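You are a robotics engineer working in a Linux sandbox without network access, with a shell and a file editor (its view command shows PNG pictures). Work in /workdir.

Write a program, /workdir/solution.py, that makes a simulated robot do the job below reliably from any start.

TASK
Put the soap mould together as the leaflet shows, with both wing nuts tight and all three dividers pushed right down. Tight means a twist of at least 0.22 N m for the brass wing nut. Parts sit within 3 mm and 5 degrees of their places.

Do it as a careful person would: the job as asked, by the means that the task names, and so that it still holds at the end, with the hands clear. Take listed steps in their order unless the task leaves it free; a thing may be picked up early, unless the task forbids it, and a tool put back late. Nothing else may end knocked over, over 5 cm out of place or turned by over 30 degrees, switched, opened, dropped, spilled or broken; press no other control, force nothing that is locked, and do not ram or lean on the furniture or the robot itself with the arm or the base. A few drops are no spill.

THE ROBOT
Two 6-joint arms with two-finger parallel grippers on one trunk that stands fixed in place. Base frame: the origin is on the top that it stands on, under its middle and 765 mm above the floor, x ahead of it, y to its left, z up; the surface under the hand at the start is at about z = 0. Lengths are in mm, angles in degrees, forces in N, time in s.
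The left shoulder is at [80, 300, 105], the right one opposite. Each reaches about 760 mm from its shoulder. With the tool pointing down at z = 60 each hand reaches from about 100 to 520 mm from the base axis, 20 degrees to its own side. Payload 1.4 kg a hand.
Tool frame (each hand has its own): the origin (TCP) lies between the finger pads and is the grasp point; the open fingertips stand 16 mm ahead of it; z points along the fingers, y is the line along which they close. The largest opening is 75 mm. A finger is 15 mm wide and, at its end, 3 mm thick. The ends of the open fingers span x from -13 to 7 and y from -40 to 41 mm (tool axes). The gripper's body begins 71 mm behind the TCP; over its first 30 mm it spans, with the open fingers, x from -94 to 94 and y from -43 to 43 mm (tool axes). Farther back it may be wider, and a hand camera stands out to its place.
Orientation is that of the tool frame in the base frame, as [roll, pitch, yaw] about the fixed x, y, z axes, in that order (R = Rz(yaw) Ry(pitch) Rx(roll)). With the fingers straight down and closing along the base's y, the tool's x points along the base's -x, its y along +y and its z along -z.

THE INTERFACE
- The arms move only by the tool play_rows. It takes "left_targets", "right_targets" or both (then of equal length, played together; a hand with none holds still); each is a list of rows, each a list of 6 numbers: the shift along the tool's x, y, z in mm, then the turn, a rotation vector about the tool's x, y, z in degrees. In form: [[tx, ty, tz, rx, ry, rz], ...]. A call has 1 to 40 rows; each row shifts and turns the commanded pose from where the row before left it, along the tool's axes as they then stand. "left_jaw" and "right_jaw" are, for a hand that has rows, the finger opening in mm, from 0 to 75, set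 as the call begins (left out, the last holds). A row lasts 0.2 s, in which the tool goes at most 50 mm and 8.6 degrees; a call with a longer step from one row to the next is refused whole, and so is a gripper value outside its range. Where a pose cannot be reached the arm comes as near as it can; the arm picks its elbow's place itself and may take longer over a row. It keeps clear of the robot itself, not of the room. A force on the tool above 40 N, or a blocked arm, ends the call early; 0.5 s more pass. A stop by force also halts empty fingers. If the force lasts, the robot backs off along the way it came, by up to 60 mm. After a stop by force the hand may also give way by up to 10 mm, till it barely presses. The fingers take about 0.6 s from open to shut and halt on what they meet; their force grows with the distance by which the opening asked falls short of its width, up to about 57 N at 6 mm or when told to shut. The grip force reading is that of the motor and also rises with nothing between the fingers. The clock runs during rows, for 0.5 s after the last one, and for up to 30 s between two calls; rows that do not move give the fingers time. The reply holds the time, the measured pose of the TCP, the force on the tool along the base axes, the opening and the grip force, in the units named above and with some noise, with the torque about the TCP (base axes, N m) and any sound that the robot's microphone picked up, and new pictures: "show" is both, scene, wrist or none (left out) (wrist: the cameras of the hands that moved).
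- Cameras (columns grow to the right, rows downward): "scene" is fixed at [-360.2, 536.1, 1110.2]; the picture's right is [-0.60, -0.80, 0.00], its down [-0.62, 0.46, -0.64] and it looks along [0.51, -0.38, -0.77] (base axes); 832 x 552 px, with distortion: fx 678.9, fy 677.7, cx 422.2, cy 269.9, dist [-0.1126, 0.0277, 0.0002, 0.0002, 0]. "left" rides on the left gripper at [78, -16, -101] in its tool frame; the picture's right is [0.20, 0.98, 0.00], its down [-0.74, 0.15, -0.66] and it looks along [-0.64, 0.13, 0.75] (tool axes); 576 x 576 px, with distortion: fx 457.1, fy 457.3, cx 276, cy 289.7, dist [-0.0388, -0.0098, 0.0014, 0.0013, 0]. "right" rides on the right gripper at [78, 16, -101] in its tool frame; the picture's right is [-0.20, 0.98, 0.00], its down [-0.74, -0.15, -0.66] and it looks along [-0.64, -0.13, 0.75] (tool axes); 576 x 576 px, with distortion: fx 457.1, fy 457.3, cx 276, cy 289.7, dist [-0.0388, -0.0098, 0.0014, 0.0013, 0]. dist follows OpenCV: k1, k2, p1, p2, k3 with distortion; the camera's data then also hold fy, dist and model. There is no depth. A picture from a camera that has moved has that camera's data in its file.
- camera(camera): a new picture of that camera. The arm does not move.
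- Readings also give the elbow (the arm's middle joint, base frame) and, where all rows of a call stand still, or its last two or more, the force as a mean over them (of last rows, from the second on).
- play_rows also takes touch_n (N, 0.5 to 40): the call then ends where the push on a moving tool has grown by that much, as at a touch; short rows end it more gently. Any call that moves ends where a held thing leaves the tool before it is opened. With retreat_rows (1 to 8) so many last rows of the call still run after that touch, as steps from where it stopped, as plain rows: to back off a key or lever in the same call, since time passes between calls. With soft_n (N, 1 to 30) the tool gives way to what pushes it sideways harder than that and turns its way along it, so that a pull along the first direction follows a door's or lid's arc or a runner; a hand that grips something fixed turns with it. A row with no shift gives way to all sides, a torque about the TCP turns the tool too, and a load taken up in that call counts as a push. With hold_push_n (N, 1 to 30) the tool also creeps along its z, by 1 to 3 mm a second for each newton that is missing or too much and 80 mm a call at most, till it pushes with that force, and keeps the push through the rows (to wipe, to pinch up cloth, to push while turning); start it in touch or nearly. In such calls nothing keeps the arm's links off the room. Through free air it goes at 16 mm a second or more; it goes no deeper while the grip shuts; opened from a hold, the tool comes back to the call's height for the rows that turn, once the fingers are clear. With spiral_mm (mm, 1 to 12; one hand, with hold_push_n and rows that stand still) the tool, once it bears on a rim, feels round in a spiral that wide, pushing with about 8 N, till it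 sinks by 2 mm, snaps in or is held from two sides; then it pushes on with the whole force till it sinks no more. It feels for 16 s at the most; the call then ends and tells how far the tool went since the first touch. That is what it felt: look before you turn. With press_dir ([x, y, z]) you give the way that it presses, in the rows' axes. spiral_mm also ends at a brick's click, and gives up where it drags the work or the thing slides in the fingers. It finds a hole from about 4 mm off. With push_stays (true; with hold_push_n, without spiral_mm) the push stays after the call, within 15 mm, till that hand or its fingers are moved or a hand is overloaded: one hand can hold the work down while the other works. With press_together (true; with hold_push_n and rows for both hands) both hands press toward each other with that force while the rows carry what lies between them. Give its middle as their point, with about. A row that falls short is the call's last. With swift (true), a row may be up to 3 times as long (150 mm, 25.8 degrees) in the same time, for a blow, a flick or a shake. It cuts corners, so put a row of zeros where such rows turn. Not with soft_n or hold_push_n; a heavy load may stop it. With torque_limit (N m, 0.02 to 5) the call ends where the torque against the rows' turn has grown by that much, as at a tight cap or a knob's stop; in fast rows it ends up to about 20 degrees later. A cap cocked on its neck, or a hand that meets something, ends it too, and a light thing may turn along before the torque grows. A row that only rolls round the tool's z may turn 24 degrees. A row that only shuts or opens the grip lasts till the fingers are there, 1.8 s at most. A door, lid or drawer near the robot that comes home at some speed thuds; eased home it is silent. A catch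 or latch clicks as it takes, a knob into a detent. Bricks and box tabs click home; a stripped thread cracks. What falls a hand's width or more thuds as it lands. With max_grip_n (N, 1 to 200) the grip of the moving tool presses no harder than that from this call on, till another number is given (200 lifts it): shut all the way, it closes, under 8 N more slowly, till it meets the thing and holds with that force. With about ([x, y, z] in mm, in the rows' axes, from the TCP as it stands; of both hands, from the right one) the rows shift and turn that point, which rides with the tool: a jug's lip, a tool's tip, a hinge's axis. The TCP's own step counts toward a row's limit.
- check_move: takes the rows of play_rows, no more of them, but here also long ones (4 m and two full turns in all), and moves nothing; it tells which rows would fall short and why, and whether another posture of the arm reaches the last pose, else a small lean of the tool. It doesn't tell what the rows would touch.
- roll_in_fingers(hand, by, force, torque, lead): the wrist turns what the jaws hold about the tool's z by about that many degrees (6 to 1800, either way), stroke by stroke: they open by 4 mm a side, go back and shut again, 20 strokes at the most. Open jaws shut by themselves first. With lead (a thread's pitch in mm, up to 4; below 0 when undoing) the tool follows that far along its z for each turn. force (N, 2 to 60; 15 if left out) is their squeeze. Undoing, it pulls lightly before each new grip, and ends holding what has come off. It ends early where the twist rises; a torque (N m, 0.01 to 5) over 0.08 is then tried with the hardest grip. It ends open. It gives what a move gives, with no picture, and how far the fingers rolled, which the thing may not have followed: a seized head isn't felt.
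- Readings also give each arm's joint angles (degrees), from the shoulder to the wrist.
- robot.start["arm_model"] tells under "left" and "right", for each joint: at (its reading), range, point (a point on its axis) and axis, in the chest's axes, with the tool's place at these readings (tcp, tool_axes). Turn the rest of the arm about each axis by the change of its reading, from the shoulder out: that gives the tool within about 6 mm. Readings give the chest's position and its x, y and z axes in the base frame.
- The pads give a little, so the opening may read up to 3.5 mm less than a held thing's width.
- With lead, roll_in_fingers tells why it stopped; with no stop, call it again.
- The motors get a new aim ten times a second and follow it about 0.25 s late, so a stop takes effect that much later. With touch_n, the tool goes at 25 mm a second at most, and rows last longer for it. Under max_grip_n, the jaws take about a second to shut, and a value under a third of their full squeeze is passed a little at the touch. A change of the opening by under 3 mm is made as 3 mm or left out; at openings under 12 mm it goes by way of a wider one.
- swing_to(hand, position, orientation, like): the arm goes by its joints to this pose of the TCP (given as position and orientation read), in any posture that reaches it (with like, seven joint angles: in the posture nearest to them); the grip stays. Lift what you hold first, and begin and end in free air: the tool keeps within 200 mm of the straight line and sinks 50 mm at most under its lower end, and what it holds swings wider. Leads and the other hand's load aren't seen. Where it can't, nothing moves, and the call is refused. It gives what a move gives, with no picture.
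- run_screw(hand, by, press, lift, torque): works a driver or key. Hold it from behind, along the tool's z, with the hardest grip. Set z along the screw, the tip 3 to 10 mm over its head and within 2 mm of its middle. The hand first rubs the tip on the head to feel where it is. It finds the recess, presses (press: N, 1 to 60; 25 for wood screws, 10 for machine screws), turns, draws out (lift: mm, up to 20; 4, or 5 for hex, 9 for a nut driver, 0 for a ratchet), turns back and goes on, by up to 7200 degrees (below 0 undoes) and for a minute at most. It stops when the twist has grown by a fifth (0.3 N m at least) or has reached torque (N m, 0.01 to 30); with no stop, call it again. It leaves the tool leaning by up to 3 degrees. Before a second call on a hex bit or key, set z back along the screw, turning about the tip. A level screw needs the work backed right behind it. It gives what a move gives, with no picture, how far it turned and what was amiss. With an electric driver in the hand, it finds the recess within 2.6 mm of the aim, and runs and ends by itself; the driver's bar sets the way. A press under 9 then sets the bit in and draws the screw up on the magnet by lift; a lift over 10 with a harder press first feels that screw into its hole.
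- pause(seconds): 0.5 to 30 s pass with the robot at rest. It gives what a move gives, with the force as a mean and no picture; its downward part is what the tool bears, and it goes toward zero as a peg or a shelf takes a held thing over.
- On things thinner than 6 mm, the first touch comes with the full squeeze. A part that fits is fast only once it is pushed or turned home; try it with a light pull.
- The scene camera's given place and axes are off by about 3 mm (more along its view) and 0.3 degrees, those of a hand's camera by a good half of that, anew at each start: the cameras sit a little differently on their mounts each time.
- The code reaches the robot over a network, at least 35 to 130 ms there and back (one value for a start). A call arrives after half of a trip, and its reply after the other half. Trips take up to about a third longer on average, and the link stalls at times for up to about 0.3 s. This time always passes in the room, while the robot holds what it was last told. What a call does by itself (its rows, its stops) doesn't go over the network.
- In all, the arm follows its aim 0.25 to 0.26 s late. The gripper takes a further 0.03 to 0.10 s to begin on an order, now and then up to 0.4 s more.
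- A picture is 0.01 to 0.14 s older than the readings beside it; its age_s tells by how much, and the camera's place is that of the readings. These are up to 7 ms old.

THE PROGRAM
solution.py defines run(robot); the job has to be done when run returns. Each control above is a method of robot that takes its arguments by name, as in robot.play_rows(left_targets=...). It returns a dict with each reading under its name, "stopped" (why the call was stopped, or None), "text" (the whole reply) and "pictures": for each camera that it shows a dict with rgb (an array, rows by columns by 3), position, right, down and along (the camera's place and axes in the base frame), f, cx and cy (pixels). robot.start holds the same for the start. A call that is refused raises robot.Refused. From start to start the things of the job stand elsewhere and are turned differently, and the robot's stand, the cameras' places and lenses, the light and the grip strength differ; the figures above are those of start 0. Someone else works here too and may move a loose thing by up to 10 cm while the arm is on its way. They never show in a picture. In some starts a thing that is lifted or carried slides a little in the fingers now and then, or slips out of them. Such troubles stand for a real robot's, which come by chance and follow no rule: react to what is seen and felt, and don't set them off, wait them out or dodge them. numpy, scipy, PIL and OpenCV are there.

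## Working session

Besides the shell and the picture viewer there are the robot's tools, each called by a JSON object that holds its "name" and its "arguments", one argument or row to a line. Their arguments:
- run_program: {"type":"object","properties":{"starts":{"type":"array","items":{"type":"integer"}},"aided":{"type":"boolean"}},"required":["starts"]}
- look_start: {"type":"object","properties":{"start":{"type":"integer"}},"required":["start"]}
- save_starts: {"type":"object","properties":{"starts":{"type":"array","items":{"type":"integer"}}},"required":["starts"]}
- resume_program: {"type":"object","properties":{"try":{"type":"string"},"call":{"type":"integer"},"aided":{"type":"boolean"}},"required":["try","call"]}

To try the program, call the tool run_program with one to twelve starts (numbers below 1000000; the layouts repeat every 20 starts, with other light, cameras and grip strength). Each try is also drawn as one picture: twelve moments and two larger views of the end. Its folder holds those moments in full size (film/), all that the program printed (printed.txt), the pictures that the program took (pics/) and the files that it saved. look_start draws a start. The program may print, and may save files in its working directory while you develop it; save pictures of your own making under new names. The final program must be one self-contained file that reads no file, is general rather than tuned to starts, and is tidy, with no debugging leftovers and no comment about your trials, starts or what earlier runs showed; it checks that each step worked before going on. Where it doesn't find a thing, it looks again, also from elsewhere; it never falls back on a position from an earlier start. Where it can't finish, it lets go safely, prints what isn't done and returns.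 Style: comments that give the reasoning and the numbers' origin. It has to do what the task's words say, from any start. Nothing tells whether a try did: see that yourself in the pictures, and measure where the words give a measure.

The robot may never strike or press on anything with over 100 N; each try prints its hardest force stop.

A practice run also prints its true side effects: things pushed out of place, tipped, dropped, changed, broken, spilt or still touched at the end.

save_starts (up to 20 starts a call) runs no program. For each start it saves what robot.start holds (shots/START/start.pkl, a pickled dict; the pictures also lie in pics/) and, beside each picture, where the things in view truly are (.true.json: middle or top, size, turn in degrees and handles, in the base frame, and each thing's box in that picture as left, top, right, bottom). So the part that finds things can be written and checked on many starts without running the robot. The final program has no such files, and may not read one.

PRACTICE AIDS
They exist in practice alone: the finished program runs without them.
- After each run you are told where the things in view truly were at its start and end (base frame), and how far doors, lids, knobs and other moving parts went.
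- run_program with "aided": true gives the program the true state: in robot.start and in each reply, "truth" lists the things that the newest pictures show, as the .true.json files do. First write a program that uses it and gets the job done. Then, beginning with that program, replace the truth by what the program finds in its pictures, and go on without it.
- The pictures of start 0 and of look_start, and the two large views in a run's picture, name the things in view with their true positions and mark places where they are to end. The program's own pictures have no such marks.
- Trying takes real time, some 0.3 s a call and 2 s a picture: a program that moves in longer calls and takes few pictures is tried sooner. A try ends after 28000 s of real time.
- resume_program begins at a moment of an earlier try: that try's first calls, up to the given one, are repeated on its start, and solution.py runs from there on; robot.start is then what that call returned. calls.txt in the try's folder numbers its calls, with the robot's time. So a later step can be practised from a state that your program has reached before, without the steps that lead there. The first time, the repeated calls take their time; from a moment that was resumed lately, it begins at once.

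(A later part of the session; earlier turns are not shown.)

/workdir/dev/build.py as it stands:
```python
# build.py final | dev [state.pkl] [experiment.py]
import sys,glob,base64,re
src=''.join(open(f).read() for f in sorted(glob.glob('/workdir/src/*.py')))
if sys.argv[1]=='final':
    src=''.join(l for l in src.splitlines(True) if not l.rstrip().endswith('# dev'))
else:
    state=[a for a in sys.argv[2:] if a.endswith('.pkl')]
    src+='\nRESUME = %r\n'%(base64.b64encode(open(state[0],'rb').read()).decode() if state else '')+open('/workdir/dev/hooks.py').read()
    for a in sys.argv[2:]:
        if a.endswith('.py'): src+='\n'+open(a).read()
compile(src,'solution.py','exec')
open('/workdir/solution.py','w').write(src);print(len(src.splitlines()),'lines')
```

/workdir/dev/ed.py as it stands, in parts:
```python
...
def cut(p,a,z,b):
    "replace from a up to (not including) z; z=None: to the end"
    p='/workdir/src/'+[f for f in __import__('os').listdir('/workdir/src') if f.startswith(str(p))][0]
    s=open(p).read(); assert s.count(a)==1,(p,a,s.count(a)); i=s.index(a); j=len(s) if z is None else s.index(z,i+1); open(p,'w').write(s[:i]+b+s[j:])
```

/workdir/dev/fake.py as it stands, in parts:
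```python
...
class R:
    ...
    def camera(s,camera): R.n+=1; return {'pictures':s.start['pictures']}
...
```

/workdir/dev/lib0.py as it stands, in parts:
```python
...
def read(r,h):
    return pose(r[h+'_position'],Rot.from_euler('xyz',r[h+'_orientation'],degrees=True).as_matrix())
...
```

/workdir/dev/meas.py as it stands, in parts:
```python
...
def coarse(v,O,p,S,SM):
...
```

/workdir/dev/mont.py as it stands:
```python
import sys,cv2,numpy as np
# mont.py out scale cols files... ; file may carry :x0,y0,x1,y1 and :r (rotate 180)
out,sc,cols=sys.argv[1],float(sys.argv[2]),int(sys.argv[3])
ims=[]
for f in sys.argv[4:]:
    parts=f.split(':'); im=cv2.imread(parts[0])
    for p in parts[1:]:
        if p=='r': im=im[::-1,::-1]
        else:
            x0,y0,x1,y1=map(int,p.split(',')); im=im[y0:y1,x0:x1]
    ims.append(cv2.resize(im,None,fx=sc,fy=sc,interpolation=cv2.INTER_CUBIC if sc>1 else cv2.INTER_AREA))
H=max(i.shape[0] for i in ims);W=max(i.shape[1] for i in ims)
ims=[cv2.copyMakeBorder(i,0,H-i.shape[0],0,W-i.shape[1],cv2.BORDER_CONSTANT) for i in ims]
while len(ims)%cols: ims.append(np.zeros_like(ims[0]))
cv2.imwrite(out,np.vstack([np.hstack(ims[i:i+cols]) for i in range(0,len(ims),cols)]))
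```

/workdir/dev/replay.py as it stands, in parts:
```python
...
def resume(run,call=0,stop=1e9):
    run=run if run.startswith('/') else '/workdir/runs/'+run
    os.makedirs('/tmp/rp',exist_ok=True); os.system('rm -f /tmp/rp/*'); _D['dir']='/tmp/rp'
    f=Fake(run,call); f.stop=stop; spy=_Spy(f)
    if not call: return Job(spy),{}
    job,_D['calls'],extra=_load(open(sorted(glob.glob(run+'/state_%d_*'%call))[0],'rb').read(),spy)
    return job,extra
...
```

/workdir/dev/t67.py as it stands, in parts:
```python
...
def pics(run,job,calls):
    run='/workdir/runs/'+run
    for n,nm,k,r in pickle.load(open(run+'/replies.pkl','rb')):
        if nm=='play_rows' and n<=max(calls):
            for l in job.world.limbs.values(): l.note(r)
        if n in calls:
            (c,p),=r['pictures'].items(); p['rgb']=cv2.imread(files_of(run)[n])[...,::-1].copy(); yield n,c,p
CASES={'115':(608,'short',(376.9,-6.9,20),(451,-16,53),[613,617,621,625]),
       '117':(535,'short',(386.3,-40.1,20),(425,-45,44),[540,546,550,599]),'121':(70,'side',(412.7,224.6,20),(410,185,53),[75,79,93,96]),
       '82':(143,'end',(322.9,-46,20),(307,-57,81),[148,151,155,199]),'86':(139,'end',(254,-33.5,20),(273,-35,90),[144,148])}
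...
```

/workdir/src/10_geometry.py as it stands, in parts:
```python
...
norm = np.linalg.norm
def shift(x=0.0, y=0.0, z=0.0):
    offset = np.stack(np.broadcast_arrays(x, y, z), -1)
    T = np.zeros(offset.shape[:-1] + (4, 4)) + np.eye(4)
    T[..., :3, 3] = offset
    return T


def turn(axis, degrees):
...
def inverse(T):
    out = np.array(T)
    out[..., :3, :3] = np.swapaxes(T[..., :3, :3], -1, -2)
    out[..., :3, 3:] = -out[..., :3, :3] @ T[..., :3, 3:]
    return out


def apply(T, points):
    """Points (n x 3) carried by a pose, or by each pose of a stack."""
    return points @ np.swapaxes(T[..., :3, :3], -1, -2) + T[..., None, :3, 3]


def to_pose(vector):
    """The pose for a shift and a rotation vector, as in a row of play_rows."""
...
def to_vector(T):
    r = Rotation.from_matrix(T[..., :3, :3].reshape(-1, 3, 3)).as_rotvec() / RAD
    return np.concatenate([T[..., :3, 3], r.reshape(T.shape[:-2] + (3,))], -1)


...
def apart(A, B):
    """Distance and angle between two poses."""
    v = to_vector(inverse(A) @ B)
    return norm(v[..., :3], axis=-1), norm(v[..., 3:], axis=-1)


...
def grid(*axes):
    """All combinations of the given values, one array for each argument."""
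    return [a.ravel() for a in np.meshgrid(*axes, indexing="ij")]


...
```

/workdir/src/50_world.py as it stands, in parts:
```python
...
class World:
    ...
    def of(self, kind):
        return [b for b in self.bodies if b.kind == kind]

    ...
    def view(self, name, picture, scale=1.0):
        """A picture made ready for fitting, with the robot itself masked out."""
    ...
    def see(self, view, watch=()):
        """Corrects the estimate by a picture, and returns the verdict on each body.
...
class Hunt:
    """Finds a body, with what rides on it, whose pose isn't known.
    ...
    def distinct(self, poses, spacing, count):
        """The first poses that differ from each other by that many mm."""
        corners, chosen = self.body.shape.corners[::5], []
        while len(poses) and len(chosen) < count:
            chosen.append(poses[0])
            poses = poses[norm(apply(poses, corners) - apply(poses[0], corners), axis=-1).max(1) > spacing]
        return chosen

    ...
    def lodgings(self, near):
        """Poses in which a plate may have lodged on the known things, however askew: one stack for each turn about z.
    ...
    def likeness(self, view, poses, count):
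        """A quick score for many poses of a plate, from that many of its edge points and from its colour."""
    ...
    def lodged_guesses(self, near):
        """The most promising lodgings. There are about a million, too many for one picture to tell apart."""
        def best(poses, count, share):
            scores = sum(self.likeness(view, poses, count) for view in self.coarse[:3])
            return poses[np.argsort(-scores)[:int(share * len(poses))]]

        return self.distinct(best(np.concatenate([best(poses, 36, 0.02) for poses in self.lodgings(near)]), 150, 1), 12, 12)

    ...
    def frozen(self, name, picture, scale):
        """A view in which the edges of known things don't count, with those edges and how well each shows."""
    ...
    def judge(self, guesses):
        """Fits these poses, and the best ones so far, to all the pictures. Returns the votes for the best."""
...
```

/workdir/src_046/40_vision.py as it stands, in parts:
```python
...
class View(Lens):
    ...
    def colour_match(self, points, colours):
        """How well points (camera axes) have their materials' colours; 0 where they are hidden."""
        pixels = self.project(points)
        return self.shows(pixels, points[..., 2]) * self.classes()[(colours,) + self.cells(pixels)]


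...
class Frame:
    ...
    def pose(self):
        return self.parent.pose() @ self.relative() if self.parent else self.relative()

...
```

```bash
cd /workdir && cat src/50_world.py
```

```text
class Limb:
    """Where an arm and its camera truly are, as far as the estimate knows."""

    def __init__(self, estimate, name, start):
        self.estimate, self.name, self.side = estimate, name, 1 if name == "left" else -1
        self.joints = Joints(estimate, self.side)
        self.hand = Frame(estimate, self.joints, sigma=sigmas(0.7, 0.7, 1.0, 1.0))
        self.tool = Frame(estimate, self.hand, sigma=self.UNEXPLAINED)
        self.note(start)
        picture = start["pictures"][name]
        self.lens = Lens(picture)
        self.camera = Frame(estimate, self.tool, inverse(self.read) @ camera_pose(picture), sigmas(1.7, 1.7, 0.25, 0.25))
        self.q_seen = self.joints.q

    # What the joints' terms leave unexplained; it changes smoothly with the posture.
    UNEXPLAINED = sigmas(0.8, 0.8, 0.25, 0.25)

    def note(self, reply):
        """Takes in the readings of a reply."""
        self.read = shift(*reply[self.name + "_position"])
        self.read[:3, :3] = Rotation.from_euler("xyz", reply[self.name + "_orientation"], degrees=True).as_matrix()
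        q = solve_joints(self.side, self.read)
        self.joints.q = q if np.isfinite(q).all() else np.delete(reply[self.name + "_joint angles"], 2)
        self.time, self.opening = reply["time_s"], reply[self.name + "_opening"]
        self.force = np.array(reply.get(self.name + "_mean force", reply[self.name + "_force"]))
        self.torque = np.array(reply[self.name + "_wrist_torque"])

    def age(self):
        """Lets go of the unexplained part, the more the farther the joints went since the last picture."""
        keep = 0.98 * np.exp(-0.5 * (norm(self.joints.q - self.q_seen) / 40) ** 2)
        self.estimate.forget(self.tool.slots, keep)
        self.tool.loosen(self.UNEXPLAINED * np.sqrt(1 - keep ** 2))
        self.q_seen = self.joints.q

    def frames(self, q):
        """The true frames of the links, and last the tool's, at these readings."""
        stand = self.joints.parent.pose()
        frames = [stand @ F for F in chain(self.side, self.joints.true(np.asarray(q)))]
        return frames[:-1] + [frames[-1] @ self.hand.relative() @ self.tool.relative()]

    def solve(self, T):
        """The joint readings at which the tool truly is at T."""
        wanted = inverse(self.joints.parent.pose()) @ T @ inverse(self.hand.relative() @ self.tool.relative())
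        q = true = solve_joints(self.side, wanted)
        for _ in range(3):
            q = true - (self.joints.true(q) - q)
        return q


def robot_outline(limb, other, camera, tool=None, opening=None):
    """The pieces and balls of both arms, in the axes of a camera (limb's own, or the scene's)."""
    back = inverse(camera)
    pieces, balls = [apply(back, p) for p in MAST], []
    for arm in (limb, other):
        mine = arm is limb and tool is not None
        T = back @ (tool if mine else arm.tool.pose())
        pieces += [apply(T, p) for p in hand_pieces(opening if mine else arm.opening)]
        if not mine:
            pieces += [apply(T, p) for p in camera_pieces(arm.side)]
            centres, radii = arm_balls(arm.frames(arm.joints.q))
            balls += zip(apply(back, centres), radii)
    return pieces, balls


class World:
    """The robot and the things of the job, kept up to date from pictures."""

    ENOUGH = 8.0        # weight of edges in view, about three long ones, below which a body isn't judged
    FITS = 0.38         # share of matching edges: between a right fit's and a wrong one's

    def __init__(self, start):
        self.estimate = e = Estimate()
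        self.limbs = {name: Limb(e, name, start) for name in ("left", "right")}
        # The brief's 3 mm and 0.3 degrees.
        self.overview = Frame(e, None, camera_pose(start["pictures"]["scene"]), sigmas(3, 4, 0.3, 0.3))
        self.bodies = [Body(e, kind) for kind in ("base", "left board", "right board", "leaflet", "side", "side",
                                                  "end", "end", "long", "short", "short", "nut", "nut")]
        self.base, self.left_board, self.right_board, self.leaflet = self.bodies[:4]
        for board, racks in ((self.left_board, LEFT_RACKS), (self.right_board, RIGHT_RACKS)):
            for kind, places in racks.items():
                for part, (x, y) in zip(self.of(kind), places):
                    part.place(board, shift(x, y, BOARD_TOP), (3, 0.3, 0.1, 0.7, 0.1, 0.3))
        self.find_mounts(start)

    def find_mounts(self, start):
        """The hand cameras sit a little differently each time; the fingers' outlines tell how."""
        fingers = Body(self.estimate, "nut")
        for name, limb in self.limbs.items():
            fingers.shape = Shape(hand_pieces(limb.opening)[:10], step=1.5)
            fingers.place(limb.tool, shift(), sigmas(0.2, 0.2, 0.05, 0.05))
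            view = View(start["pictures"][name], limb.camera)
            view.block([])
            fit = Fit(self.estimate, view, [fingers], [fingers])
            fit.search([fingers])
            fit.polish()
            fit.commit()

    def of(self, kind):
        return [b for b in self.bodies if b.kind == kind]

    def known(self):
        return [b for b in self.bodies if b.known]

    def view(self, name, picture, scale=1.0):
        """A picture made ready for fitting, with the robot itself masked out."""
        limb = self.limbs.get(name)
        view = View(picture, limb.camera if limb else self.overview, scale)
        if limb:
            other = self.limbs["right" if name == "left" else "left"]
            view.block(*robot_outline(limb, other, view.camera.pose(), limb.tool.pose(), limb.opening))
        else:
            view.block(*robot_outline(*self.limbs.values(), view.camera.pose()))
        return view

    def see(self, view, watch=()):
        """Corrects the estimate by a picture, and returns the verdict on each body.

        The watched bodies are searched for one by one. A body that doesn't fit has no say.
        """
        for limb in self.limbs.values():
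            limb.age()
        for body in self.known():
            body.loosen(sigmas(0.1, 0.05, 0.015, 0.03))     # so that no fit is ever final
        bodies = [b for b in self.known() if b is not self.leaflet or view.camera is self.overview]
        for healing in (False, True):
            fit = Fit(self.estimate, view, bodies, self.known())
            fit.search(bodies)
            fit.search(bodies, 600)
            for body in watch:
                fit.search([b for b in bodies if b.rides_on(body)], 1200)
            fit.polish()
            verdict = fit.verdict()
            # What stands free and fits badly in plain view may have been nudged: doubt it, and fit again.
            # Not so a nut, which may have rolled or dropped a step as well.
            nudged = [b for b, (shown, share) in verdict.items()
                      if b.parent is None and b.kind != "nut" and shown > 4 * self.ENOUGH and share < self.FITS + 0.1]
            if healing or not nudged or view.camera is self.overview:
                break
            fit.undo()
            for body in nudged:
                body.loosen(sigmas(4, 0.3, 0.1, 1.5))
            # If several seem to have moved at once, it is likelier the hand that is off.
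            view.camera.parent.loosen(sigmas(5, 5, 1.3, 1.3) * (len(nudged) > 1))
            watch = list(watch) + nudged
        for body, (shown, share) in verdict.items():
            if shown > self.ENOUGH * (1 if body in watch else 3):
                # What stands on a body bears witness for it.
                weights, shares = np.transpose([v for b, v in verdict.items() if b.rides_on(body)])
                body.suspect = max(share, np.average(shares, weights=weights) - 0.1) < self.FITS - 0.05
        # A glimpse of a vaguely known body matches too easily to be believed.
        fit.bodies = [b for b, (shown, share) in verdict.items()
                      if share >= self.FITS and shown > (3 if b.doubt() < 2 or b in watch else 4 * self.ENOUGH)]
        if sum(verdict[b][0] for b in fit.bodies) < self.ENOUGH:
            fit.undo()
            return {b: (shown, min(share, CHANCE)) for b, (shown, share) in verdict.items()}
        fit.move(0)
        fit.polish((SHARP,) * 3)
        fit.commit()
        return verdict

    def sinking(self, body):
        """How deep a body reaches into the table or a known thing; negative if it floats."""
        points = apply(body.pose(), np.vstack([body.shape.points, body.shape.skin]))
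        return max([-points[:, 2].min()] + [b.shape.depth(apply(inverse(b.pose()), points)).max()
                                            for b in self.known() if not b.rides_on(body)])

    def resting_pose(self, part):
        """A part's pose, raised out of what it seems to sink into by up to the 3 mm that pictures may be off."""
        return shift(z=np.clip(self.sinking(part), 0, 3)) @ part.pose()


class Still:
    """A camera as it stood when it took a picture."""

    def __init__(self, camera):
        self.stood = camera.pose()

    def pose(self):
        return self.stood

    def motion(self):
        return np.zeros((6, Estimate.SIZE))


class Hunt:
    """Finds a body, with what rides on it, whose pose isn't known.

    In one picture, wood grain and parallel edges can pass for a part; in two from different sides they don't.
    """

    def __init__(self, world, body):
        self.world, self.body = world, body
        self.group = [b for b in world.bodies if b.rides_on(body)]
        self.others = [b for b in world.known() if b not in self.group]
        self.coarse, self.views, self.poses = [], [], []

    def distinct(self, poses, spacing, count):
        """The first poses that differ from each other by that many mm."""
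        corners, chosen = self.body.shape.corners[::5], []
        while len(poses) and len(chosen) < count:
            chosen.append(poses[0])
            poses = poses[norm(apply(poses, corners) - apply(poses[0], corners), axis=-1).max(1) > spacing]
        return chosen

    def guess(self, view, turns, places, spacing, count):
        """The most promising distinct poses among all turns (poses) shifted to all places (n x 3).

        For speed, the outline and the colours of each turn are moved about as they are.
        """
        camera, middle, scores = view.camera.pose(), places.mean(0), []
        moves = ((places - middle) @ camera[:3, :3]).astype(np.float32)[:, None]
        for T in turns:
            self.body.place(None, shift(*middle) @ T, np.zeros(6))
            c = Contour(view, camera, self.group, self.group, anywhere=True)
            i = np.arange(len(c.points))[::len(c.points) // 110 + 1]
            points = c.points[i].astype(np.float32) + moves
            pixels = view.project(points)
            found = view.shows(pixels, points[..., 2]) * (agreement(*view.match(pixels, c.bins[i]), 2.0) - CHANCE)
            skin, colours = (a[::len(a) // 110 + 1] for a in skin_in_sight(camera, self.group, self.group))
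            scores.append(found @ c.weights[i] / max(c.weights[i].sum(), 1e-9)
                          + 0.7 * view.colour_match(skin.astype(np.float32) + moves, colours).mean(1))
        order = np.argsort(-np.ravel(scores))[:3000]
        return self.distinct(shift(*places[order % len(places)].T) @ turns[order // len(places)], spacing, count)

    def fit(self, view):
        """Fits the body alone to a picture. Returns a score, the weight of edges in view, and whether it fits."""
        estimate, body, screens = self.world.estimate, self.body, self.group + self.others
        own = np.zeros_like(estimate.spread)
        own[body.slots, body.slots] = estimate.spread[body.slots, body.slots]
        fit = Fit(estimate, view, self.group, screens, own)
        fit.search(self.group, 300)
        fit.polish()
        estimate.spread[body.slots, body.slots] = fit.spread()[body.slots, body.slots]
        body.loosen(sigmas(1.2, 1.2, 0.5, 0.5))     # by that much the cameras of two pictures may disagree
        shown, share = np.transpose(list(fit.verdict().values()))
        shown, share = shown.sum(), shown @ share / max(shown.sum(), 1e-9)
        match = view.colour_match(*skin_in_sight(view.camera.pose(), self.group, screens))
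        colour = match.sum() / max(np.count_nonzero(match), 1)
        # Seen aslant, a glossy face mirrors the table; so very good edges make up for a wrong colour.
        return (shown * (share - World.FITS + 0.7 * colour) - 0.25 * fit.z @ fit.z, shown,
                share + min(colour + 0.2, 0) > World.FITS + 0.05)

    def choose(self, view, poses, sigma, pivot=None):
        """Leaves the body at that pose which, fitted to one picture, does best. Returns whether it fits."""
        results = []
        for T in poses:
            self.body.place(None, T, sigma, pivot)
            results.append((*self.fit(view), self.body.pose()))
        _, shown, fits, T = max(results, key=lambda result: result[0])
        self.body.place(None, T, sigma, pivot)
        return fits and shown > World.ENOUGH

    def brass_spots(self, view):
        """Middles of the brass patches that no known nut explains, taken to lie 15 mm up."""
        camera, height = view.camera.pose(), 15.0
        mask = ((view.classes()[COLOURS.index("brass")] > 0) & np.isinf(view.blocked)).astype(np.uint8)
        for body in self.others:
            points = apply(inverse(camera) @ body.pose(), body.shape.corners)
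            if body.kind == "nut" and points[:, 2].min() > 20:
                outline = cv2.convexHull(view.project(points).astype(np.int32))
                cv2.fillConvexPoly(mask, outline, 0)
                cv2.polylines(mask, [outline], True, 0, 7)
        # Glints split a patch, so pieces within about 10 mm are joined.
        pixel = (camera[2, 3] - height) / view.focal[0] * 1.2
        size = int(10 / pixel) | 1
        count, labels = cv2.connectedComponents(cv2.dilate(mask, np.ones((size, size), np.uint8)))
        found = []
        for k in range(1, count):
            v, u = np.nonzero(mask * (labels == k))
            ray = camera[:3, :3] @ np.r_[((u.mean(), v.mean()) - view.centre) / view.focal, 1]
            depth = (height - camera[2, 3]) / min(ray[2], -1e-3)
            found.append((len(u) * (depth / view.focal[0]) ** 2, camera[:3, 3] + depth * ray))
        # A nut shows 200 to 700 mm^2, of which glints and shade may take most.
        return [place for area, place in found if 40 < area < 1600 and -50 < place[0] < 560 and abs(place[1]) < 620]

    def resting_guesses(self, view, near):
        """Poses in which the body may rest: a nut at the brass patches, all else as far off as it can have got."""
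        shape, nut = self.body.shape, self.body.kind == "nut"
        centres, offsets = [near], np.arange(-120, 121, 6.0)
        if nut:
            spots = sorted(self.brass_spots(view), key=lambda spot: norm(spot - near))
            centres, offsets = spots[:1] + centres * bool(not spots or norm(spots[0] - near) > 12), offsets[14:27] / 2.4
        ground = Terrain(self.others)
        ground.widened[0] = cv2.medianBlur(ground.heights.clip(0, 255).astype(np.uint8), 31)
        x, y = grid(offsets, offsets)
        poses = []
        for centre, tilts in itertools.product(centres, RESTS.get(self.body.kind, [[0]])):
            yaw, tilt = grid(np.arange(0, 360, min(8 / shape.radius / RAD, 15)), tilts)
            turns = turn(Z, yaw) @ turn(X, tilt) @ shift(*-shape.middle)
            turns = shift(z=-apply(turns, shape.corners)[..., 2].min(1)) @ turns
            places = np.c_[centre[0] + x, centre[1] + y, 0 * x][np.hypot(x, y) < 1.1 * offsets[-1]]
            places[:, 2] = ground.under(places)
            poses += self.guess(view, turns, places, 6 if nut else 12, 6)
        return poses

    def lodgings(self, near):
        """Poses in which a plate may have lodged on the known things, however askew: one stack for each turn about z.

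        They are those from which no small tip lets its centre sink by more than 1 mm.
        """
        shape, offsets = self.body.shape, np.arange(-108, 109, 6)
        centre = shape.skin.mean(0)
        points = np.vstack([shape.points[::3], shape.skin[::2]]) - centre
        reach = int(norm(points, axis=1).max()) + 1
        span = np.arange(offsets[0] - reach, offsets[-1] + reach + 1)
        ground = Terrain(self.others).under(near[:2] + np.stack(np.meshgrid(span, span, indexing="ij"), -1), 2)
        # For each x and y from the plate's centre: the ground's height there, with the centre at each of the offsets.
        ground = sliding_window_view(ground, (np.ptp(offsets) + 1,) * 2)[..., ::6, ::6]
        # Its ends may be up to 72 mm over or under its centre, which is about the mould's height.
        pitches = np.arange(-6, 7) * min(12 / shape.corners[:, 0].max() / RAD, 15)
        tips = turn(Y, pitches)[:, None] @ turn(X, np.arange(0, 360, 15.0))
        for yaw in np.arange(0, 360 if self.body.kind == "end" else 180, 8 / shape.radius / RAD):
            turns = turn(Z, yaw) @ tips
            x, y, z = np.moveaxis(apply(turns, points).astype(np.float32), -1, 0)
            rows, columns = np.rint([x, y]).astype(int) + reach
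            heights = np.array([(ground[i, j] - k[..., None, None]).max(1) for i, j, k in zip(rows, columns, z)])
            lowest = minimum_filter(heights, (3, 3, 1, 1), mode=("nearest", "wrap", "nearest", "nearest"))
            pitch, roll, i, j = np.nonzero(heights <= lowest + 1)
            yield shift(near[0] + offsets[i], near[1] + offsets[j], heights[pitch, roll, i, j]) @ turns[pitch, roll] @ shift(*-centre)

    def likeness(self, view, poses, count):
        """A quick score for many poses of a plate, from that many of its edge points and from its colour."""
        shape = self.body.shape
        some = np.linspace(0, len(shape.points) - 1, count).astype(int)
        edges, skin = shape.points[some], shape.skin[:count // 3]
        poses = (inverse(view.camera.pose()) @ poses).astype(np.float32)
        eyes = inverse(poses)[:, :3, 3]
        facing = np.any([eyes @ normals.T > (normals * edges).sum(1) for normals in shape.normals[some].swapaxes(0, 1)], 0)
        points, ahead, skin = (apply(poses, p.astype(np.float32)) for p in (edges, edges + shape.tangents[some], skin))
        pixels = view.project(points)
        found = agreement(*view.match(pixels, bin_of(view.project(ahead) - pixels)), 2.0) - CHANCE
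        return (facing * view.shows(pixels, points[..., 2]) * found).mean(1) + 0.5 * view.colour_match(skin, shape.colours[0]).mean(1)

    def lodged_guesses(self, near):
        """The most promising lodgings. There are about a million, too many for one picture to tell apart."""
        def best(poses, count, share):
            scores = sum(self.likeness(view, poses, count) for view in self.coarse[:3])
            return poses[np.argsort(-scores)[:int(share * len(poses))]]

        return self.distinct(best(np.concatenate([best(poses, 36, 0.02) for poses in self.lodgings(near)]), 150, 1), 12, 12)

    def seated_guesses(self, near):
        """Poses in those free seats of the mould that are near."""
        kind, base = self.body.kind, self.world.base
        taken = [b.seat for b in self.others if b.kind == kind]
        seats = seats_of(kind) if kind in RESTS and base.known else []
        poses = [T for number, turns in enumerate(seats) if number not in taken for T in base.pose() @ turns[:9]]
        return [T for T in poses if norm(T[:2, 3] - near[:2]) < 40]

    def frozen(self, name, picture, scale):
        """A view in which the edges of known things don't count, with those edges and how well each shows."""
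        view = self.world.view(name, picture, scale)
        view.camera = Still(view.camera)
        c = Contour(view, view.camera.pose(), self.others, self.others)
        if self.body.kind != "nut":
            for pixel in c.pixels:
                cv2.circle(view.blocked, tuple(map(int, pixel + 0.5)), 2, 0.0, -1)
        return view, c.points, c.weights * (agreement(*view.match(c.pixels, c.bins), 1.5) - World.FITS)

    def add(self, name, picture, near):
        """Takes in one more picture and leaves the body at the likeliest pose.

        Returns how many more pictures bear that pose out than speak against it.
        """
        # The guesses lie some 3 pixels apart in the coarse picture.
        self.coarse.insert(0, self.frozen(name, picture, 1.0 if name == "scene" else 0.6 if self.body.kind == "nut" else 0.36)[0])
        self.views.insert(0, self.frozen(name, picture, 1.0 if name == "scene" else 0.75))
        votes = self.judge(self.seated_guesses(near) + self.resting_guesses(self.coarse[0], near))
        if votes < 1 and len(self.views) > 1 and self.body.kind in PLATES:
            # These guesses are picked to suit all the pictures, so it takes a further one to bear them out.
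            votes = min(self.judge(self.lodged_guesses(near)), 1)
        return votes

    def judge(self, guesses):
        """Fits these poses, and the best ones so far, to all the pictures. Returns the votes for the best."""
        body, results = self.body, []
        angle = min(4 / body.shape.radius / RAD, 9)
        for T in self.poses + guesses:
            body.place(None, T, sigmas(3, 4, 1.5 * angle, angle) if body.kind in RESTS else sigmas(6, 0.3, 0.05, 2.5))
            if body.kind in RESTS:
                body.loosen((0, 0, 0, 9, 0, 0), T @ shift(*body.shape.middle))
            self.fit(self.coarse[0])
            total, votes = 0.0, []
            for view, edges, showing in self.views:
                score, shown, fits = self.fit(view)
                # Known edges that it would hide must not show.
                total += score - showing.sum() + showing[Screen(view.camera.pose(), self.group).visible(edges)].sum()
                votes.append((shown > World.ENOUGH) * (1 if fits else -1))
            # The earlier pictures helped to pick the pose, so they can't settle it without the newest one.
            # Nor can bare fits: the wood's grain alone scores up to a tenth of the radius, the body itself a third or more.
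            votes = sum(votes) if votes[0] > 0 and total > body.shape.radius / 5 else min(sum(votes), 1)
            amiss = max(abs(self.world.sinking(body)) - 4, 0)
            results.append((total - amiss, votes * (amiss < 4), body.pose()))
        results.sort(key=lambda result: -result[0])
        # Turned over, a part differs only by its notches, which the next picture may show better.
        self.poses = [T for _, _, T in results[:5]]
        self.poses += [self.poses[0] @ body.shape.turned_over(axis) for axis in (X, Y) if body.kind in RESTS]
        body.place(None, self.poses[0], sigmas(2, 1.5, angle / 2, angle / 2) if body.kind in RESTS else sigmas(3, 0.3, 0.05, 1))
        dev("  find?", body.kind, len(self.views), body.middle(), tilt_of(body.pose()), results[0][1], np.array([r[0] for r in results[:5]]))  # dev
        return int(results[0][1])
```

```bash
cd /workdir && ls runs/047_start123 | grep -E "o0(169|173|185|240|324|327)|state" | head -40; python3 dev/mont.py v/a.png 0.75 3 $(ls runs/047_start123/o0{169,173,185,240,324}_*.jpg) $(ls runs/047_start123/o0327_*.jpg | tail -1)
```

```text
o0169_right.jpg
o0173_right.jpg
o0185_right.jpg
o0240_right.jpg
o0324_right.jpg
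o0327_right.jpg
state_104_side.pkl
state_126_hover.pkl
state_136_side.pkl
state_164_end_stuck.pkl
state_25_survey.pkl
state_344_end_stuck.pkl
state_347_end_stuck.pkl
state_350_end_stuck.pkl
state_353_end_stuck.pkl
state_356_end_stuck.pkl
state_367_hover.pkl
state_406_end_stuck.pkl
state_443_end.pkl
state_455_side.pkl
state_485_side.pkl
state_520_side.pkl
state_554_side.pkl
state_615_side_stuck.pkl
state_630_side.pkl
state_654_side.pkl
state_657_side_stuck.pkl
state_675_side.pkl
state_700_side.pkl
state_703_side_stuck.pkl
state_718_side.pkl
state_744_side.pkl
state_747_side_stuck.pkl
state_762_side.pkl
state_769_side_stuck.pkl
state_786_side.pkl
state_790_side_stuck.pkl
state_806_side.pkl
state_813_side_stuck.pkl
state_832_side.pkl
```

View /workdir/v/a.png

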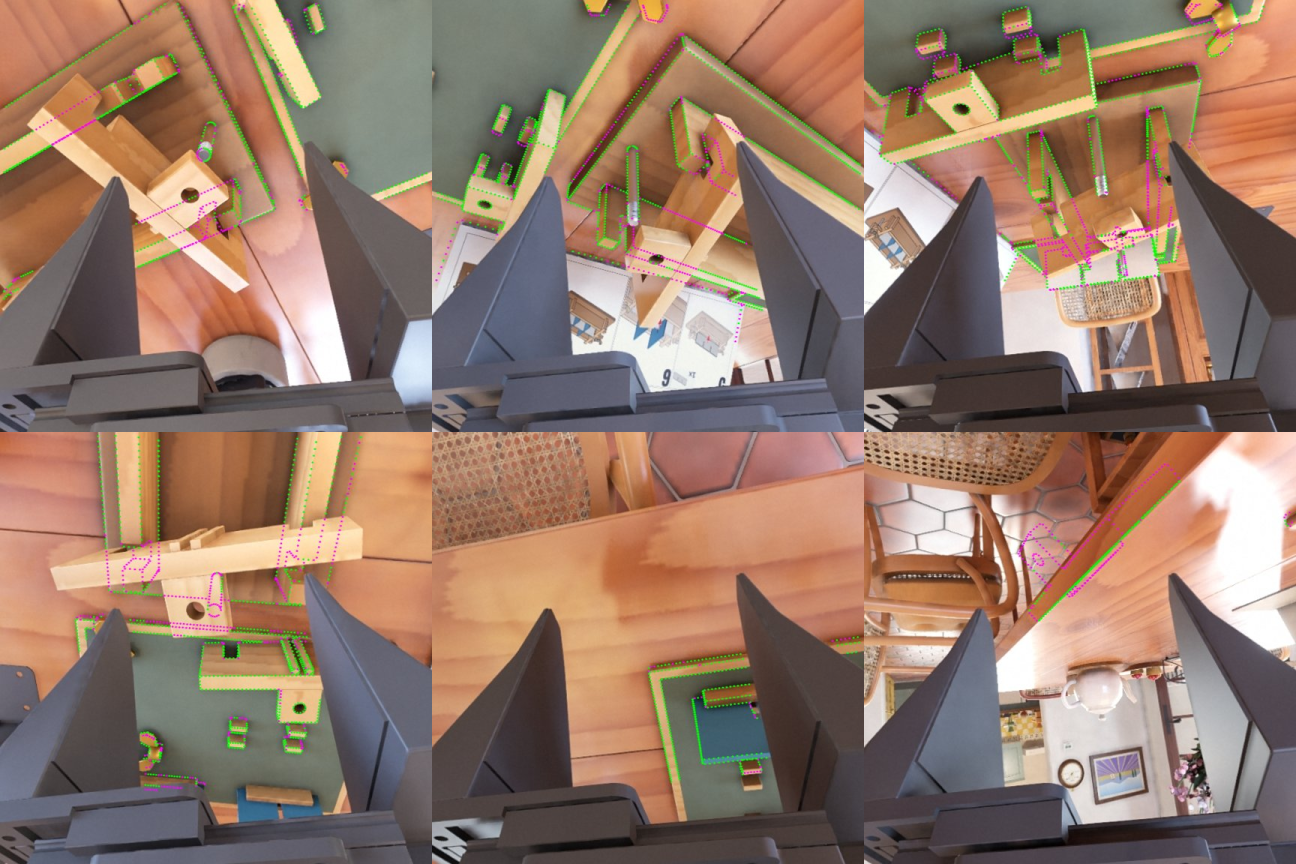

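```bash
cd /workdir && cat dev/t67.py; cat dev/replay.py; cat dev/ed.py; cat src/10_geometry.py; sed -n 180,212p src/70_grasps.py
```

```text
exec(open('/workdir/dev/replay.py').read())
def pics(run,job,calls):
    run='/workdir/runs/'+run
    for n,nm,k,r in pickle.load(open(run+'/replies.pkl','rb')):
        if nm=='play_rows' and n<=max(calls):
            for l in job.world.limbs.values(): l.note(r)
        if n in calls:
            (c,p),=r['pictures'].items(); p['rgb']=cv2.imread(files_of(run)[n])[...,::-1].copy(); yield n,c,p
CASES={'115':(608,'short',(376.9,-6.9,20),(451,-16,53),[613,617,621,625]),
       '117':(535,'short',(386.3,-40.1,20),(425,-45,44),[540,546,550,599]),'121':(70,'side',(412.7,224.6,20),(410,185,53),[75,79,93,96]),
       '82':(143,'end',(322.9,-46,20),(307,-57,81),[148,151,155,199]),'86':(139,'end',(254,-33.5,20),(273,-35,90),[144,148])}
def dev(*a): print(*a,flush=True)
CASES["121x"]=(70,"side",(160,-10,20),(0,0,0),eval(os.environ.get("CALLS","[]")))
for name in sys.argv[1:]:
    at,kind,near,true,calls=CASES[name]; run="045_start"+name.rstrip("x"); print(name,true)
    job,_=resume(run,at); w=job.world; part=[b for b in w.of(kind) if not b.known][0]; h=Hunt(w,part); ims=[]
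    for n,c,p in pics(run,job,calls):
        w.see(w.view(c,p)); t=time.time(); v=h.add(c,p,np.array(near)); print('  votes',v,'%.0fs'%(time.time()-t))
        if v>1: break
    part.known=True; w.see(w.view(c,p),[part]); cv2.imwrite(f'/tmp/ov{name}.png',overlay(w,w.view(c,p),bodies=[part])); print('  sinking',w.sinking(part),part.middle())
    for a in job.arms: a.limb.joints.q=Arm.PARKED
    plan=Plan(job.arms,w,part,seats_of(kind)[0]); carry=plan.from_rest(); print('  cost',carry.cost,carry.hold.width, carry.cost>42 and plan.push(job.left.random,0)[2])
# exec(open('/workdir/dev/replay.py').read()); job=resume('runs/006_start0', 56); job.run()
import os; os.environ.setdefault('OPENBLAS_NUM_THREADS','1')
exec(open('/workdir/dev/env.py').read())
RESUME=''
exec(compile(open('/workdir/dev/hooks.py').read(),'hooks','exec'))
_F={}
def files_of(run):
    if run not in _F:
        R=[r[0] for r in pickle.load(open(run+'/replies.pkl','rb')) if r[3]['pictures']]
        fs=sorted(glob.glob(run+'/pics/*.png'),key=lambda f:int(f.split('/')[-1].split('_')[0]))
        _F[run]=dict(zip(R[::-1],fs[::-1]))
    return _F[run]
class Done(Exception): pass
class Fake:
    class Refused(Exception): pass
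    def __init__(s,run,after=0):
        s.run=run; R=pickle.load(open(run+'/replies.pkl','rb')); s.R=[r for r in R if r[0]>after]; s.stop=1e9
        s.start=pickle.load(open(run+'/start.pkl','rb')) if os.path.exists(run+'/start.pkl') else None
    def __getattr__(s,name):
        def call(**kw):
            if not s.R or s.R[0][0]>s.stop: raise Done()
            n,nm,k,r=s.R.pop(0)
            assert nm==name,(n,nm,name)
            for c,p in r['pictures'].items(): p['rgb']=cv2.imread(files_of(s.run)[n])[...,::-1].copy()
            return r
        return call
def resume(run,call=0,stop=1e9):
    run=run if run.startswith('/') else '/workdir/runs/'+run
    os.makedirs('/tmp/rp',exist_ok=True); os.system('rm -f /tmp/rp/*'); _D['dir']='/tmp/rp'
    f=Fake(run,call); f.stop=stop; spy=_Spy(f)
    if not call: return Job(spy),{}
    job,_D['calls'],extra=_load(open(sorted(glob.glob(run+'/state_%d_*'%call))[0],'rb').read(),spy)
    return job,extra
def picture_of(run,n):
    run=run if run.startswith('/') else '/workdir/runs/'+run
    f=files_of(run)[n]; p=json.load(open(f[:-4]+'.json')); p['rgb']=cv2.imread(f)[...,::-1].copy(); return f[:-4].split('_')[-1],p
def state_at(run,call):
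    "the last checkpoint before a call, with the arms' readings of that call"
    ns=[int(f.split('state_')[1].split('_')[0]) for f in glob.glob(f'/workdir/runs/{run}/state_*')]
    job,extra=resume(run,max(n for n in ns if n<=call))
    r=[r for n,nm,k,r in pickle.load(open(f'/workdir/runs/{run}/replies.pkl','rb')) if n<=call and 'left_position' in r][-1]
    for a in job.arms: a.limb.note(r); a.aim=a.limb.read; a.jaw=a.limb.opening
    return job
def sub(p,a,b):
    p='/workdir/src/'+[f for f in __import__('os').listdir('/workdir/src') if f.startswith(str(p))][0]
    s=open(p).read(); assert s.count(a)==1,(p,a,s.count(a)); open(p,'w').write(s.replace(a,b))
def cut(p,a,z,b):
    "replace from a up to (not including) z; z=None: to the end"
    p='/workdir/src/'+[f for f in __import__('os').listdir('/workdir/src') if f.startswith(str(p))][0]
    s=open(p).read(); assert s.count(a)==1,(p,a,s.count(a)); i=s.index(a); j=len(s) if z is None else s.index(z,i+1); open(p,'w').write(s[:i]+b+s[j:])
import collections
import contextlib
import functools
import itertools
import re

import cv2
import numpy as np
from numpy.lib.stride_tricks import sliding_window_view
from scipy.ndimage import minimum_filter
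from scipy.spatial import ConvexHull
from scipy.spatial.transform import Rotation


# ----------------------------------------------------------------------------
# Poses. Lengths are in mm, angles in degrees; a pose is a 4 x 4 matrix, and
# the helpers take stacks of them too.
# ----------------------------------------------------------------------------

X, Y, Z = 0, 1, 2
RAD = np.pi / 180
norm = np.linalg.norm


def shift(x=0.0, y=0.0, z=0.0):
    offset = np.stack(np.broadcast_arrays(x, y, z), -1)
    T = np.zeros(offset.shape[:-1] + (4, 4)) + np.eye(4)
    T[..., :3, 3] = offset
    return T


def turn(axis, degrees):
    a = np.radians(degrees)
    i, j = (axis + 1) % 3, (axis + 2) % 3
    T = np.zeros(np.shape(a) + (4, 4)) + np.eye(4)
    T[..., i, i] = T[..., j, j] = np.cos(a)
    T[..., j, i] = np.sin(a)
    T[..., i, j] = -np.sin(a)
    return T


def inverse(T):
    out = np.array(T)
    out[..., :3, :3] = np.swapaxes(T[..., :3, :3], -1, -2)
    out[..., :3, 3:] = -out[..., :3, :3] @ T[..., :3, 3:]
    return out


def apply(T, points):
    """Points (n x 3) carried by a pose, or by each pose of a stack."""
    return points @ np.swapaxes(T[..., :3, :3], -1, -2) + T[..., None, :3, 3]


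def to_pose(vector):
    """The pose for a shift and a rotation vector, as in a row of play_rows."""
    v = np.asarray(vector, float)
    T = shift(v[..., 0], v[..., 1], v[..., 2])
    R = Rotation.from_rotvec(v[..., 3:].reshape(-1, 3) * RAD).as_matrix()
    T[..., :3, :3] = R.reshape(v.shape[:-1] + (3, 3))
    return T


def to_vector(T):
    r = Rotation.from_matrix(T[..., :3, :3].reshape(-1, 3, 3)).as_rotvec() / RAD
    return np.concatenate([T[..., :3, 3], r.reshape(T.shape[:-2] + (3,))], -1)


def between(A, B, fractions):
    """Poses on the straight way from A to B."""
    return A @ to_pose(np.multiply.outer(fractions, to_vector(inverse(A) @ B)))


def apart(A, B):
    """Distance and angle between two poses."""
    v = to_vector(inverse(A) @ B)
    return norm(v[..., :3], axis=-1), norm(v[..., 3:], axis=-1)


def adjoint(T):
    """Turns a small motion in the axes of T into the same motion in the outer axes."""
    R = T[:3, :3]
    A = np.zeros((6, 6))
    A[:3, :3] = A[3:, 3:] = R
    A[:3, 3:] = np.cross(T[:3, 3], R.T).T * RAD
    return A


def unit(v):
    return v / np.maximum(norm(v, axis=-1, keepdims=True), 1e-9)


def grid(*axes):
    """All combinations of the given values, one array for each argument."""
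    return [a.ravel() for a in np.meshgrid(*axes, indexing="ij")]


def yaw_of(T):
    return np.degrees(np.arctan2(T[..., 1, 0], T[..., 0, 0]))


def tilt_of(T):
    return np.degrees(np.arccos(np.clip(T[..., 2, 2], -1, 1)))

    Returns the way back along those faces, and for how far it is to be followed; -1 if there is no way in.
    """
    here = arm.world.resting_pose(part)
    tools = here @ grasps
    ways, lengths = unit(UP - tools[:, 2:3, 1] * tools[:, :3, 1]), np.linspace(0, LIFT, 9)
    x, y, z = ways.T[..., None] * lengths
    poses = np.array([shift(x, y, height) @ tools[:, None] for height in (z, LIFT)])
    points = apply(poses[0], hand_points(arm.side, opening))
    barred = terrain.hits(points, 2, 0.3) | (joint_margin(arm.limb.solve(poses)) < 1).any(0)
    # The part itself may overhang the faces, as an end that lies on its lug does.
    room = -part.shape.depth(apply(inverse(here), points)).max(-1)
    barred |= room < np.minimum(room[:, :1] - 0.5, 2)
    good = ~np.logical_or.accumulate(barred & (lengths > 0), 1) & ~Terrain([part]).hits(points, 3, -5.0)
    return ways, np.where(good, lengths, -1).max(1)


def inland(world, points):
    """How far points lie within what is surely table: the stretch between the boards and the arms' feet."""
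    corners = np.vstack([apply(b.pose(), b.shape.corners) for b in (world.left_board, world.right_board)] + FOOT_PLATES)
    edges = ConvexHull(corners[:, :2]).equations
    return -(points[..., :2] @ edges[:, :2].T + edges[:, 2]).max(-1)


def cramped(points):
    """By how much points are nearer than 200 mm to an arm's foot, where the arm has to fold up too tightly."""
    return np.max([200 - norm(points[..., :2] - foot(side)[:2, 3], axis=-1) for side in (-1, 1)], 0).clip(0)


def handy_spots(world, spacing):
    """x and y of spots on the table in easy reach."""
    spots = np.transpose(grid(np.arange(130, 420, spacing), np.arange(-400, 401, spacing)))
    return spots[(cramped(spots) == 0) & (inland(world, spots) > 10)].T
```

```bash
cd /workdir && cp -r src src_047 && python3 - <<'E'
exec(open('dev/ed.py').read())
cut(50,'    def lodged_guesses(self, near):','    def seated_guesses','''    def lodged_guesses(self, near):
        """The most promising lodgings. There are about a million, too many for one picture to tell apart."""
        def best(poses, count, share):
            scores = sum(self.likeness(view, poses, count) for view in self.coarse[:3])
            return poses[np.argsort(-scores)[:int(share * len(poses))]]

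        lodged = shaken = best(np.concatenate([best(poses, 36, 0.02) for poses in self.lodgings(near)]), 150, 1)
        # The grid is too coarse for the notches, which let a plate sink and tip further; so the best poses are shaken about.
        random, middle = np.random.default_rng(len(self.views)), shift(*self.body.shape.middle)
        for spread in (6, 4, 2):
            poses = np.repeat(self.distinct(shaken[:3000], 12, 80), 100, 0)
            shaken = best(poses @ middle @ to_pose(random.normal(0, spread, (len(poses), 6))) @ inverse(middle), 150, 1)
        return self.distinct(lodged, 12, 12) + self.distinct(shaken[:3000], 12, 4)

''')
s=open('dev/t67.py').read()
s=s.replace('for name in sys.argv','CASES["123"]=(164,"end",(257,-60,20),(260,-77,93),[169,173,240,185]);CASES["123x"]=(164,"end",(257,-60,20),(260,-77,93),[181,185,189,240])\nfor name in sys.argv').replace('run="045_start"+','run=("047_start" if "123" in name else "045_start")+')
open('dev/t67.py','w').write(s)
E
python3 dev/build.py dev; (timeout 400 python3 dev/t67.py 123 > /tmp/a.txt 2>&1 & timeout 400 python3 dev/t67.py 123x > /tmp/b.txt 2>&1; wait); grep -v "  see" /tmp/a.txt /tmp/b.txt | cut -c1-220
```

```text
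3136 lines
/tmp/a.txt:123 (260, -77, 93)
/tmp/a.txt:  find? end 1 [254.31 -42.32  29.73] 59.9154899970242 -1 [ 1.3   1.2  -0.9  -1.98 -2.93]
/tmp/a.txt:  votes -1 9s
/tmp/a.txt:  find? end 2 [278.4  -65.48  65.03] 56.91475379350749 -2 [ -9.53  -9.6   -9.97 -10.23 -10.48]
/tmp/a.txt:  find? end 2 [275.69 -56.56  74.26] 93.14456176012726 0 [12.96 12.67  6.73  4.34 -1.82]
/tmp/a.txt:  votes 0 43s
/tmp/a.txt:  find? end 3 [273.61 -58.79  76.47] 82.92627615992323 -1 [  2.34  -4.67  -7.44 -15.66 -16.61]
/tmp/a.txt:  find? end 3 [279.72 -51.3   67.49] 97.12893127251031 -1 [-0.13 -1.34 -5.3  -5.64 -5.65]
/tmp/a.txt:  votes -1 52s
/tmp/a.txt:  find? end 4 [279.78 -53.    70.43] 94.9267650633733 -2 [ -0.64 -16.5  -18.41 -25.07 -27.84]
/tmp/a.txt:  find? end 4 [269.98 -79.62  92.94] 11.074680340780057 4 [144.42 143.99  79.38  64.97  -7.5 ]
/tmp/a.txt:  votes 1 52s
/tmp/a.txt:  sinking 0.2533224223344348 [269.95 -79.69  92.87]
/tmp/a.txt:  cost 1.1565977654656048 29.5 False
/tmp/b.txt:123x (260, -77, 93)
/tmp/b.txt:  find? end 1 [353.17  -5.33  52.96] 50.88844199730149 -1 [ 0.57 -0.38 -0.71 -0.96 -1.11]
/tmp/b.txt:  votes -1 8s
/tmp/b.txt:  find? end 2 [152.23 -35.67  24.45] 91.43866928399382 -2 [-0.08 -0.9  -4.6  -5.46 -6.  ]
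/tmp/b.txt:  find? end 2 [155.28 -42.95  25.31] 87.4162283603641 0 [11.83 -0.21 -1.24 -1.6  -2.03]
/tmp/b.txt:  votes 0 42s
/tmp/b.txt:  find? end 3 [249.97 -85.02 117.6 ] 141.38344223061384 -1 [ -7.97  -8.5  -10.88 -11.45 -13.55]
/tmp/b.txt:  find? end 3 [151.82 -42.18  29.09] 90.76805039038568 -3 [ -4.72  -8.08  -9.7  -11.55 -12.43]
/tmp/b.txt:  votes -3 51s
/tmp/b.txt:  find? end 4 [257.18 -18.63  39.71] 88.54618030467637 -4 [-20.13 -21.94 -23.59 -29.41 -29.78]
/tmp/b.txt:  find? end 4 [269.2  -79.76  93.16] 11.279749272865876 4 [146.47 146.    73.08  47.07 -16.87]
/tmp/b.txt:  votes 1 52s
/tmp/b.txt:  sinking 0.1981856062887175 [269.75 -79.19  93.1 ]
/tmp/b.txt:  cost 1.1582861200656265 29.5 False
```

```bash
cd /workdir && cat > dev/t70.py <<'E'
src=open('/workdir/dev/t67.py').read().split('for name in sys.argv')[0]; exec(src)
at,kind,near,true,calls=CASES['123']; run='047_start123'; near=np.array(near)
job,_=resume(run,at); w=job.world; part=[b for b in w.of(kind) if not b.known][0]; h=Hunt(w,part)
for n,c,p in pics(run,job,[169,173,181,185,240]):
    w.see(w.view(c,p)); h.coarse.append(h.frozen(c,p,0.36)[0]); h.views.append(h.frozen(c,p,0.75))
# truth by a local search
r=np.random.default_rng(0); M=shift(*part.shape.middle)
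yaw,pit=grid(np.arange(-30,30,3.),(-11,11)); P=shift(269.9,-79.5,93)@turn(Z,yaw)@turn(Y,pit)@inverse(M)
sc=sum(h.likeness(v,P,150) for v in h.coarse); print(h.judge([P[np.argmax(sc)]])); T=part.pose(); print(to_vector(T))
print('true',[(h.likeness(v,T[None],36)[0].round(2),h.likeness(v,T[None],150)[0].round(2)) for v in h.coarse])
t=time.time(); L=list(h.lodgings(near)); print(time.time()-t, sum(map(len,L)))
C=part.shape.corners[::5]; D=[norm(apply(l,C)-apply(T,C),axis=-1).max(1) for l in L]; k=np.argmin([d.min() for d in D]); l,d=L[k],D[k]
S=np.array([h.likeness(v,l,36) for v in h.coarse]); i=np.argsort(d)[:8]; print(d[i]); print(S[:,i]); print(S.max(1), np.percentile(S,98,axis=1))
s=S[:2].sum(0); print([(s>s[j]).mean().round(3) for j in i])
for v in h.coarse:
    print(v.colour_match(apply(inverse(v.camera.pose())@T,part.shape.skin[:50]).astype(np.float32)[None],part.shape.colours[0]).mean())
E
timeout 300 python3 dev/t70.py 2>&1 | grep -v "  see" | cut -c1-220; grep -n "def colour_match" -B22 -A16 src/40_vision.py; grep -n "def agreement" -A8 src/40_vision.py
```

```text
  find? end 5 [269.94 -79.16  92.93] 11.347518885292187 5 [180.81]
5
[272.48 -66.1   64.84  -1.46 -11.28  12.96]
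true [(np.float64(0.18), np.float64(0.17)), (np.float64(0.11), np.float64(0.14)), (np.float64(0.14), np.float64(0.16)), (np.float64(0.08), np.float64(0.05)), (np.float64(0.26), np.float64(0.23))]
13.005789279937744 1249717
[25.86 26.58 26.65 27.08 27.32 27.42 28.03 28.04]
[[ 0.01 -0.1  -0.09 -0.03  0.06 -0.03 -0.03  0.06]
 [-0.07 -0.08 -0.09 -0.06 -0.08  0.   -0.04 -0.06]
 [ 0.02  0.03 -0.01 -0.   -0.04  0.01  0.02 -0.04]
 [-0.   -0.03  0.02 -0.01 -0.02 -0.03  0.02 -0.01]
 [-0.01 -0.03  0.01 -0.09 -0.01  0.01 -0.01  0.  ]]
[0.14 0.15 0.16 0.1  0.16] [0.04 0.03 0.04 0.02 0.04]
[np.float64(0.384), np.float64(0.864), np.float64(0.851), np.float64(0.543), np.float64(0.208), np.float64(0.235), np.float64(0.47), np.float64(0.062)]
0.018000001
0.024
0.048
0.038
0.076
92-                self.nearest[k] = chosen[labels - 1] + 1
93-
94-    def match(self, pixels, bins):
95-        """For each pixel the way to the nearest edge of its direction, and that edge's strength."""
96-        found = self.nearest[(bins,) + self.cells(pixels)]
97-        return self.edges[found] - pixels, self.strength[found]
98-
99-    def classes(self):
100-        """For each of COLOURS a map: above 0 where the picture has that colour, else -0.5."""
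101-        if self.colours is None:
102-            # Ratios don't depend on shade; their ranges leave room for a camera's colour cast.
103-            r, g, b = np.moveaxis(np.log(self.smooth + 4), -1, 0)
104-            red, yellow = r - g, g - b
105-            found = np.array([(red > 0.1) & (yellow > 0.15),
106-                              (red < 0.15) & (red > -0.3) & (yellow > -0.02) & (yellow < 0.4) & (g < np.log(165)),
107-                              (red < -0.12) & (yellow < 0.02),
108-                              (np.abs(red) < 0.16) & (np.abs(yellow) < 0.16) & (g > np.log(120)),
109-                              (yellow > 0.45) & (yellow > red + 0.33)])
110-            # The table is wood too, so that colour proves little.
111-            self.colours = np.where(found, np.float32([0.1, 0.5, 0.5, 0.5, 0.5])[:, None, None], np.float32(-0.5))
112-        return self.colours
113-
114:    def colour_match(self, points, colours):
115-        """How well points (camera axes) have their materials' colours; 0 where they are hidden."""
116-        pixels = self.project(points)
117-        return self.shows(pixels, points[..., 2]) * self.classes()[(colours,) + self.cells(pixels)]
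118-
119-
120-# ----------------------------------------------------------------------------
121-# The estimate. The arms' readings are off by degrees and the fits are tight to
122-# half a millimetre, so everything is measured from pictures: one Kalman filter
123-# holds small corrections to a tree of frames (arms, cameras, things), and each
124-# picture corrects all of them by the edges that it shows.
125-# ----------------------------------------------------------------------------
126-
127-class Estimate:
128-    """The filter's state."""
129-
130-    SIZE = 176      # room for 42 entries for each arm, and 6 for the scene camera, the fingers and each of 13 things
313:def agreement(gaps, strength, width=SHARP):
314-    """From 0 to 1: how well a picture bears out each edge point."""
315-    return strength * np.exp(-0.5 * (gaps ** 2).sum(-1) / width ** 2)
316-
317-
318-class Fit:
319-    """Fits the estimate to one picture. It works in z, the change counted in standard deviations."""
320-
321-    def __init__(self, estimate, view, bodies, screens, spread=None):
```

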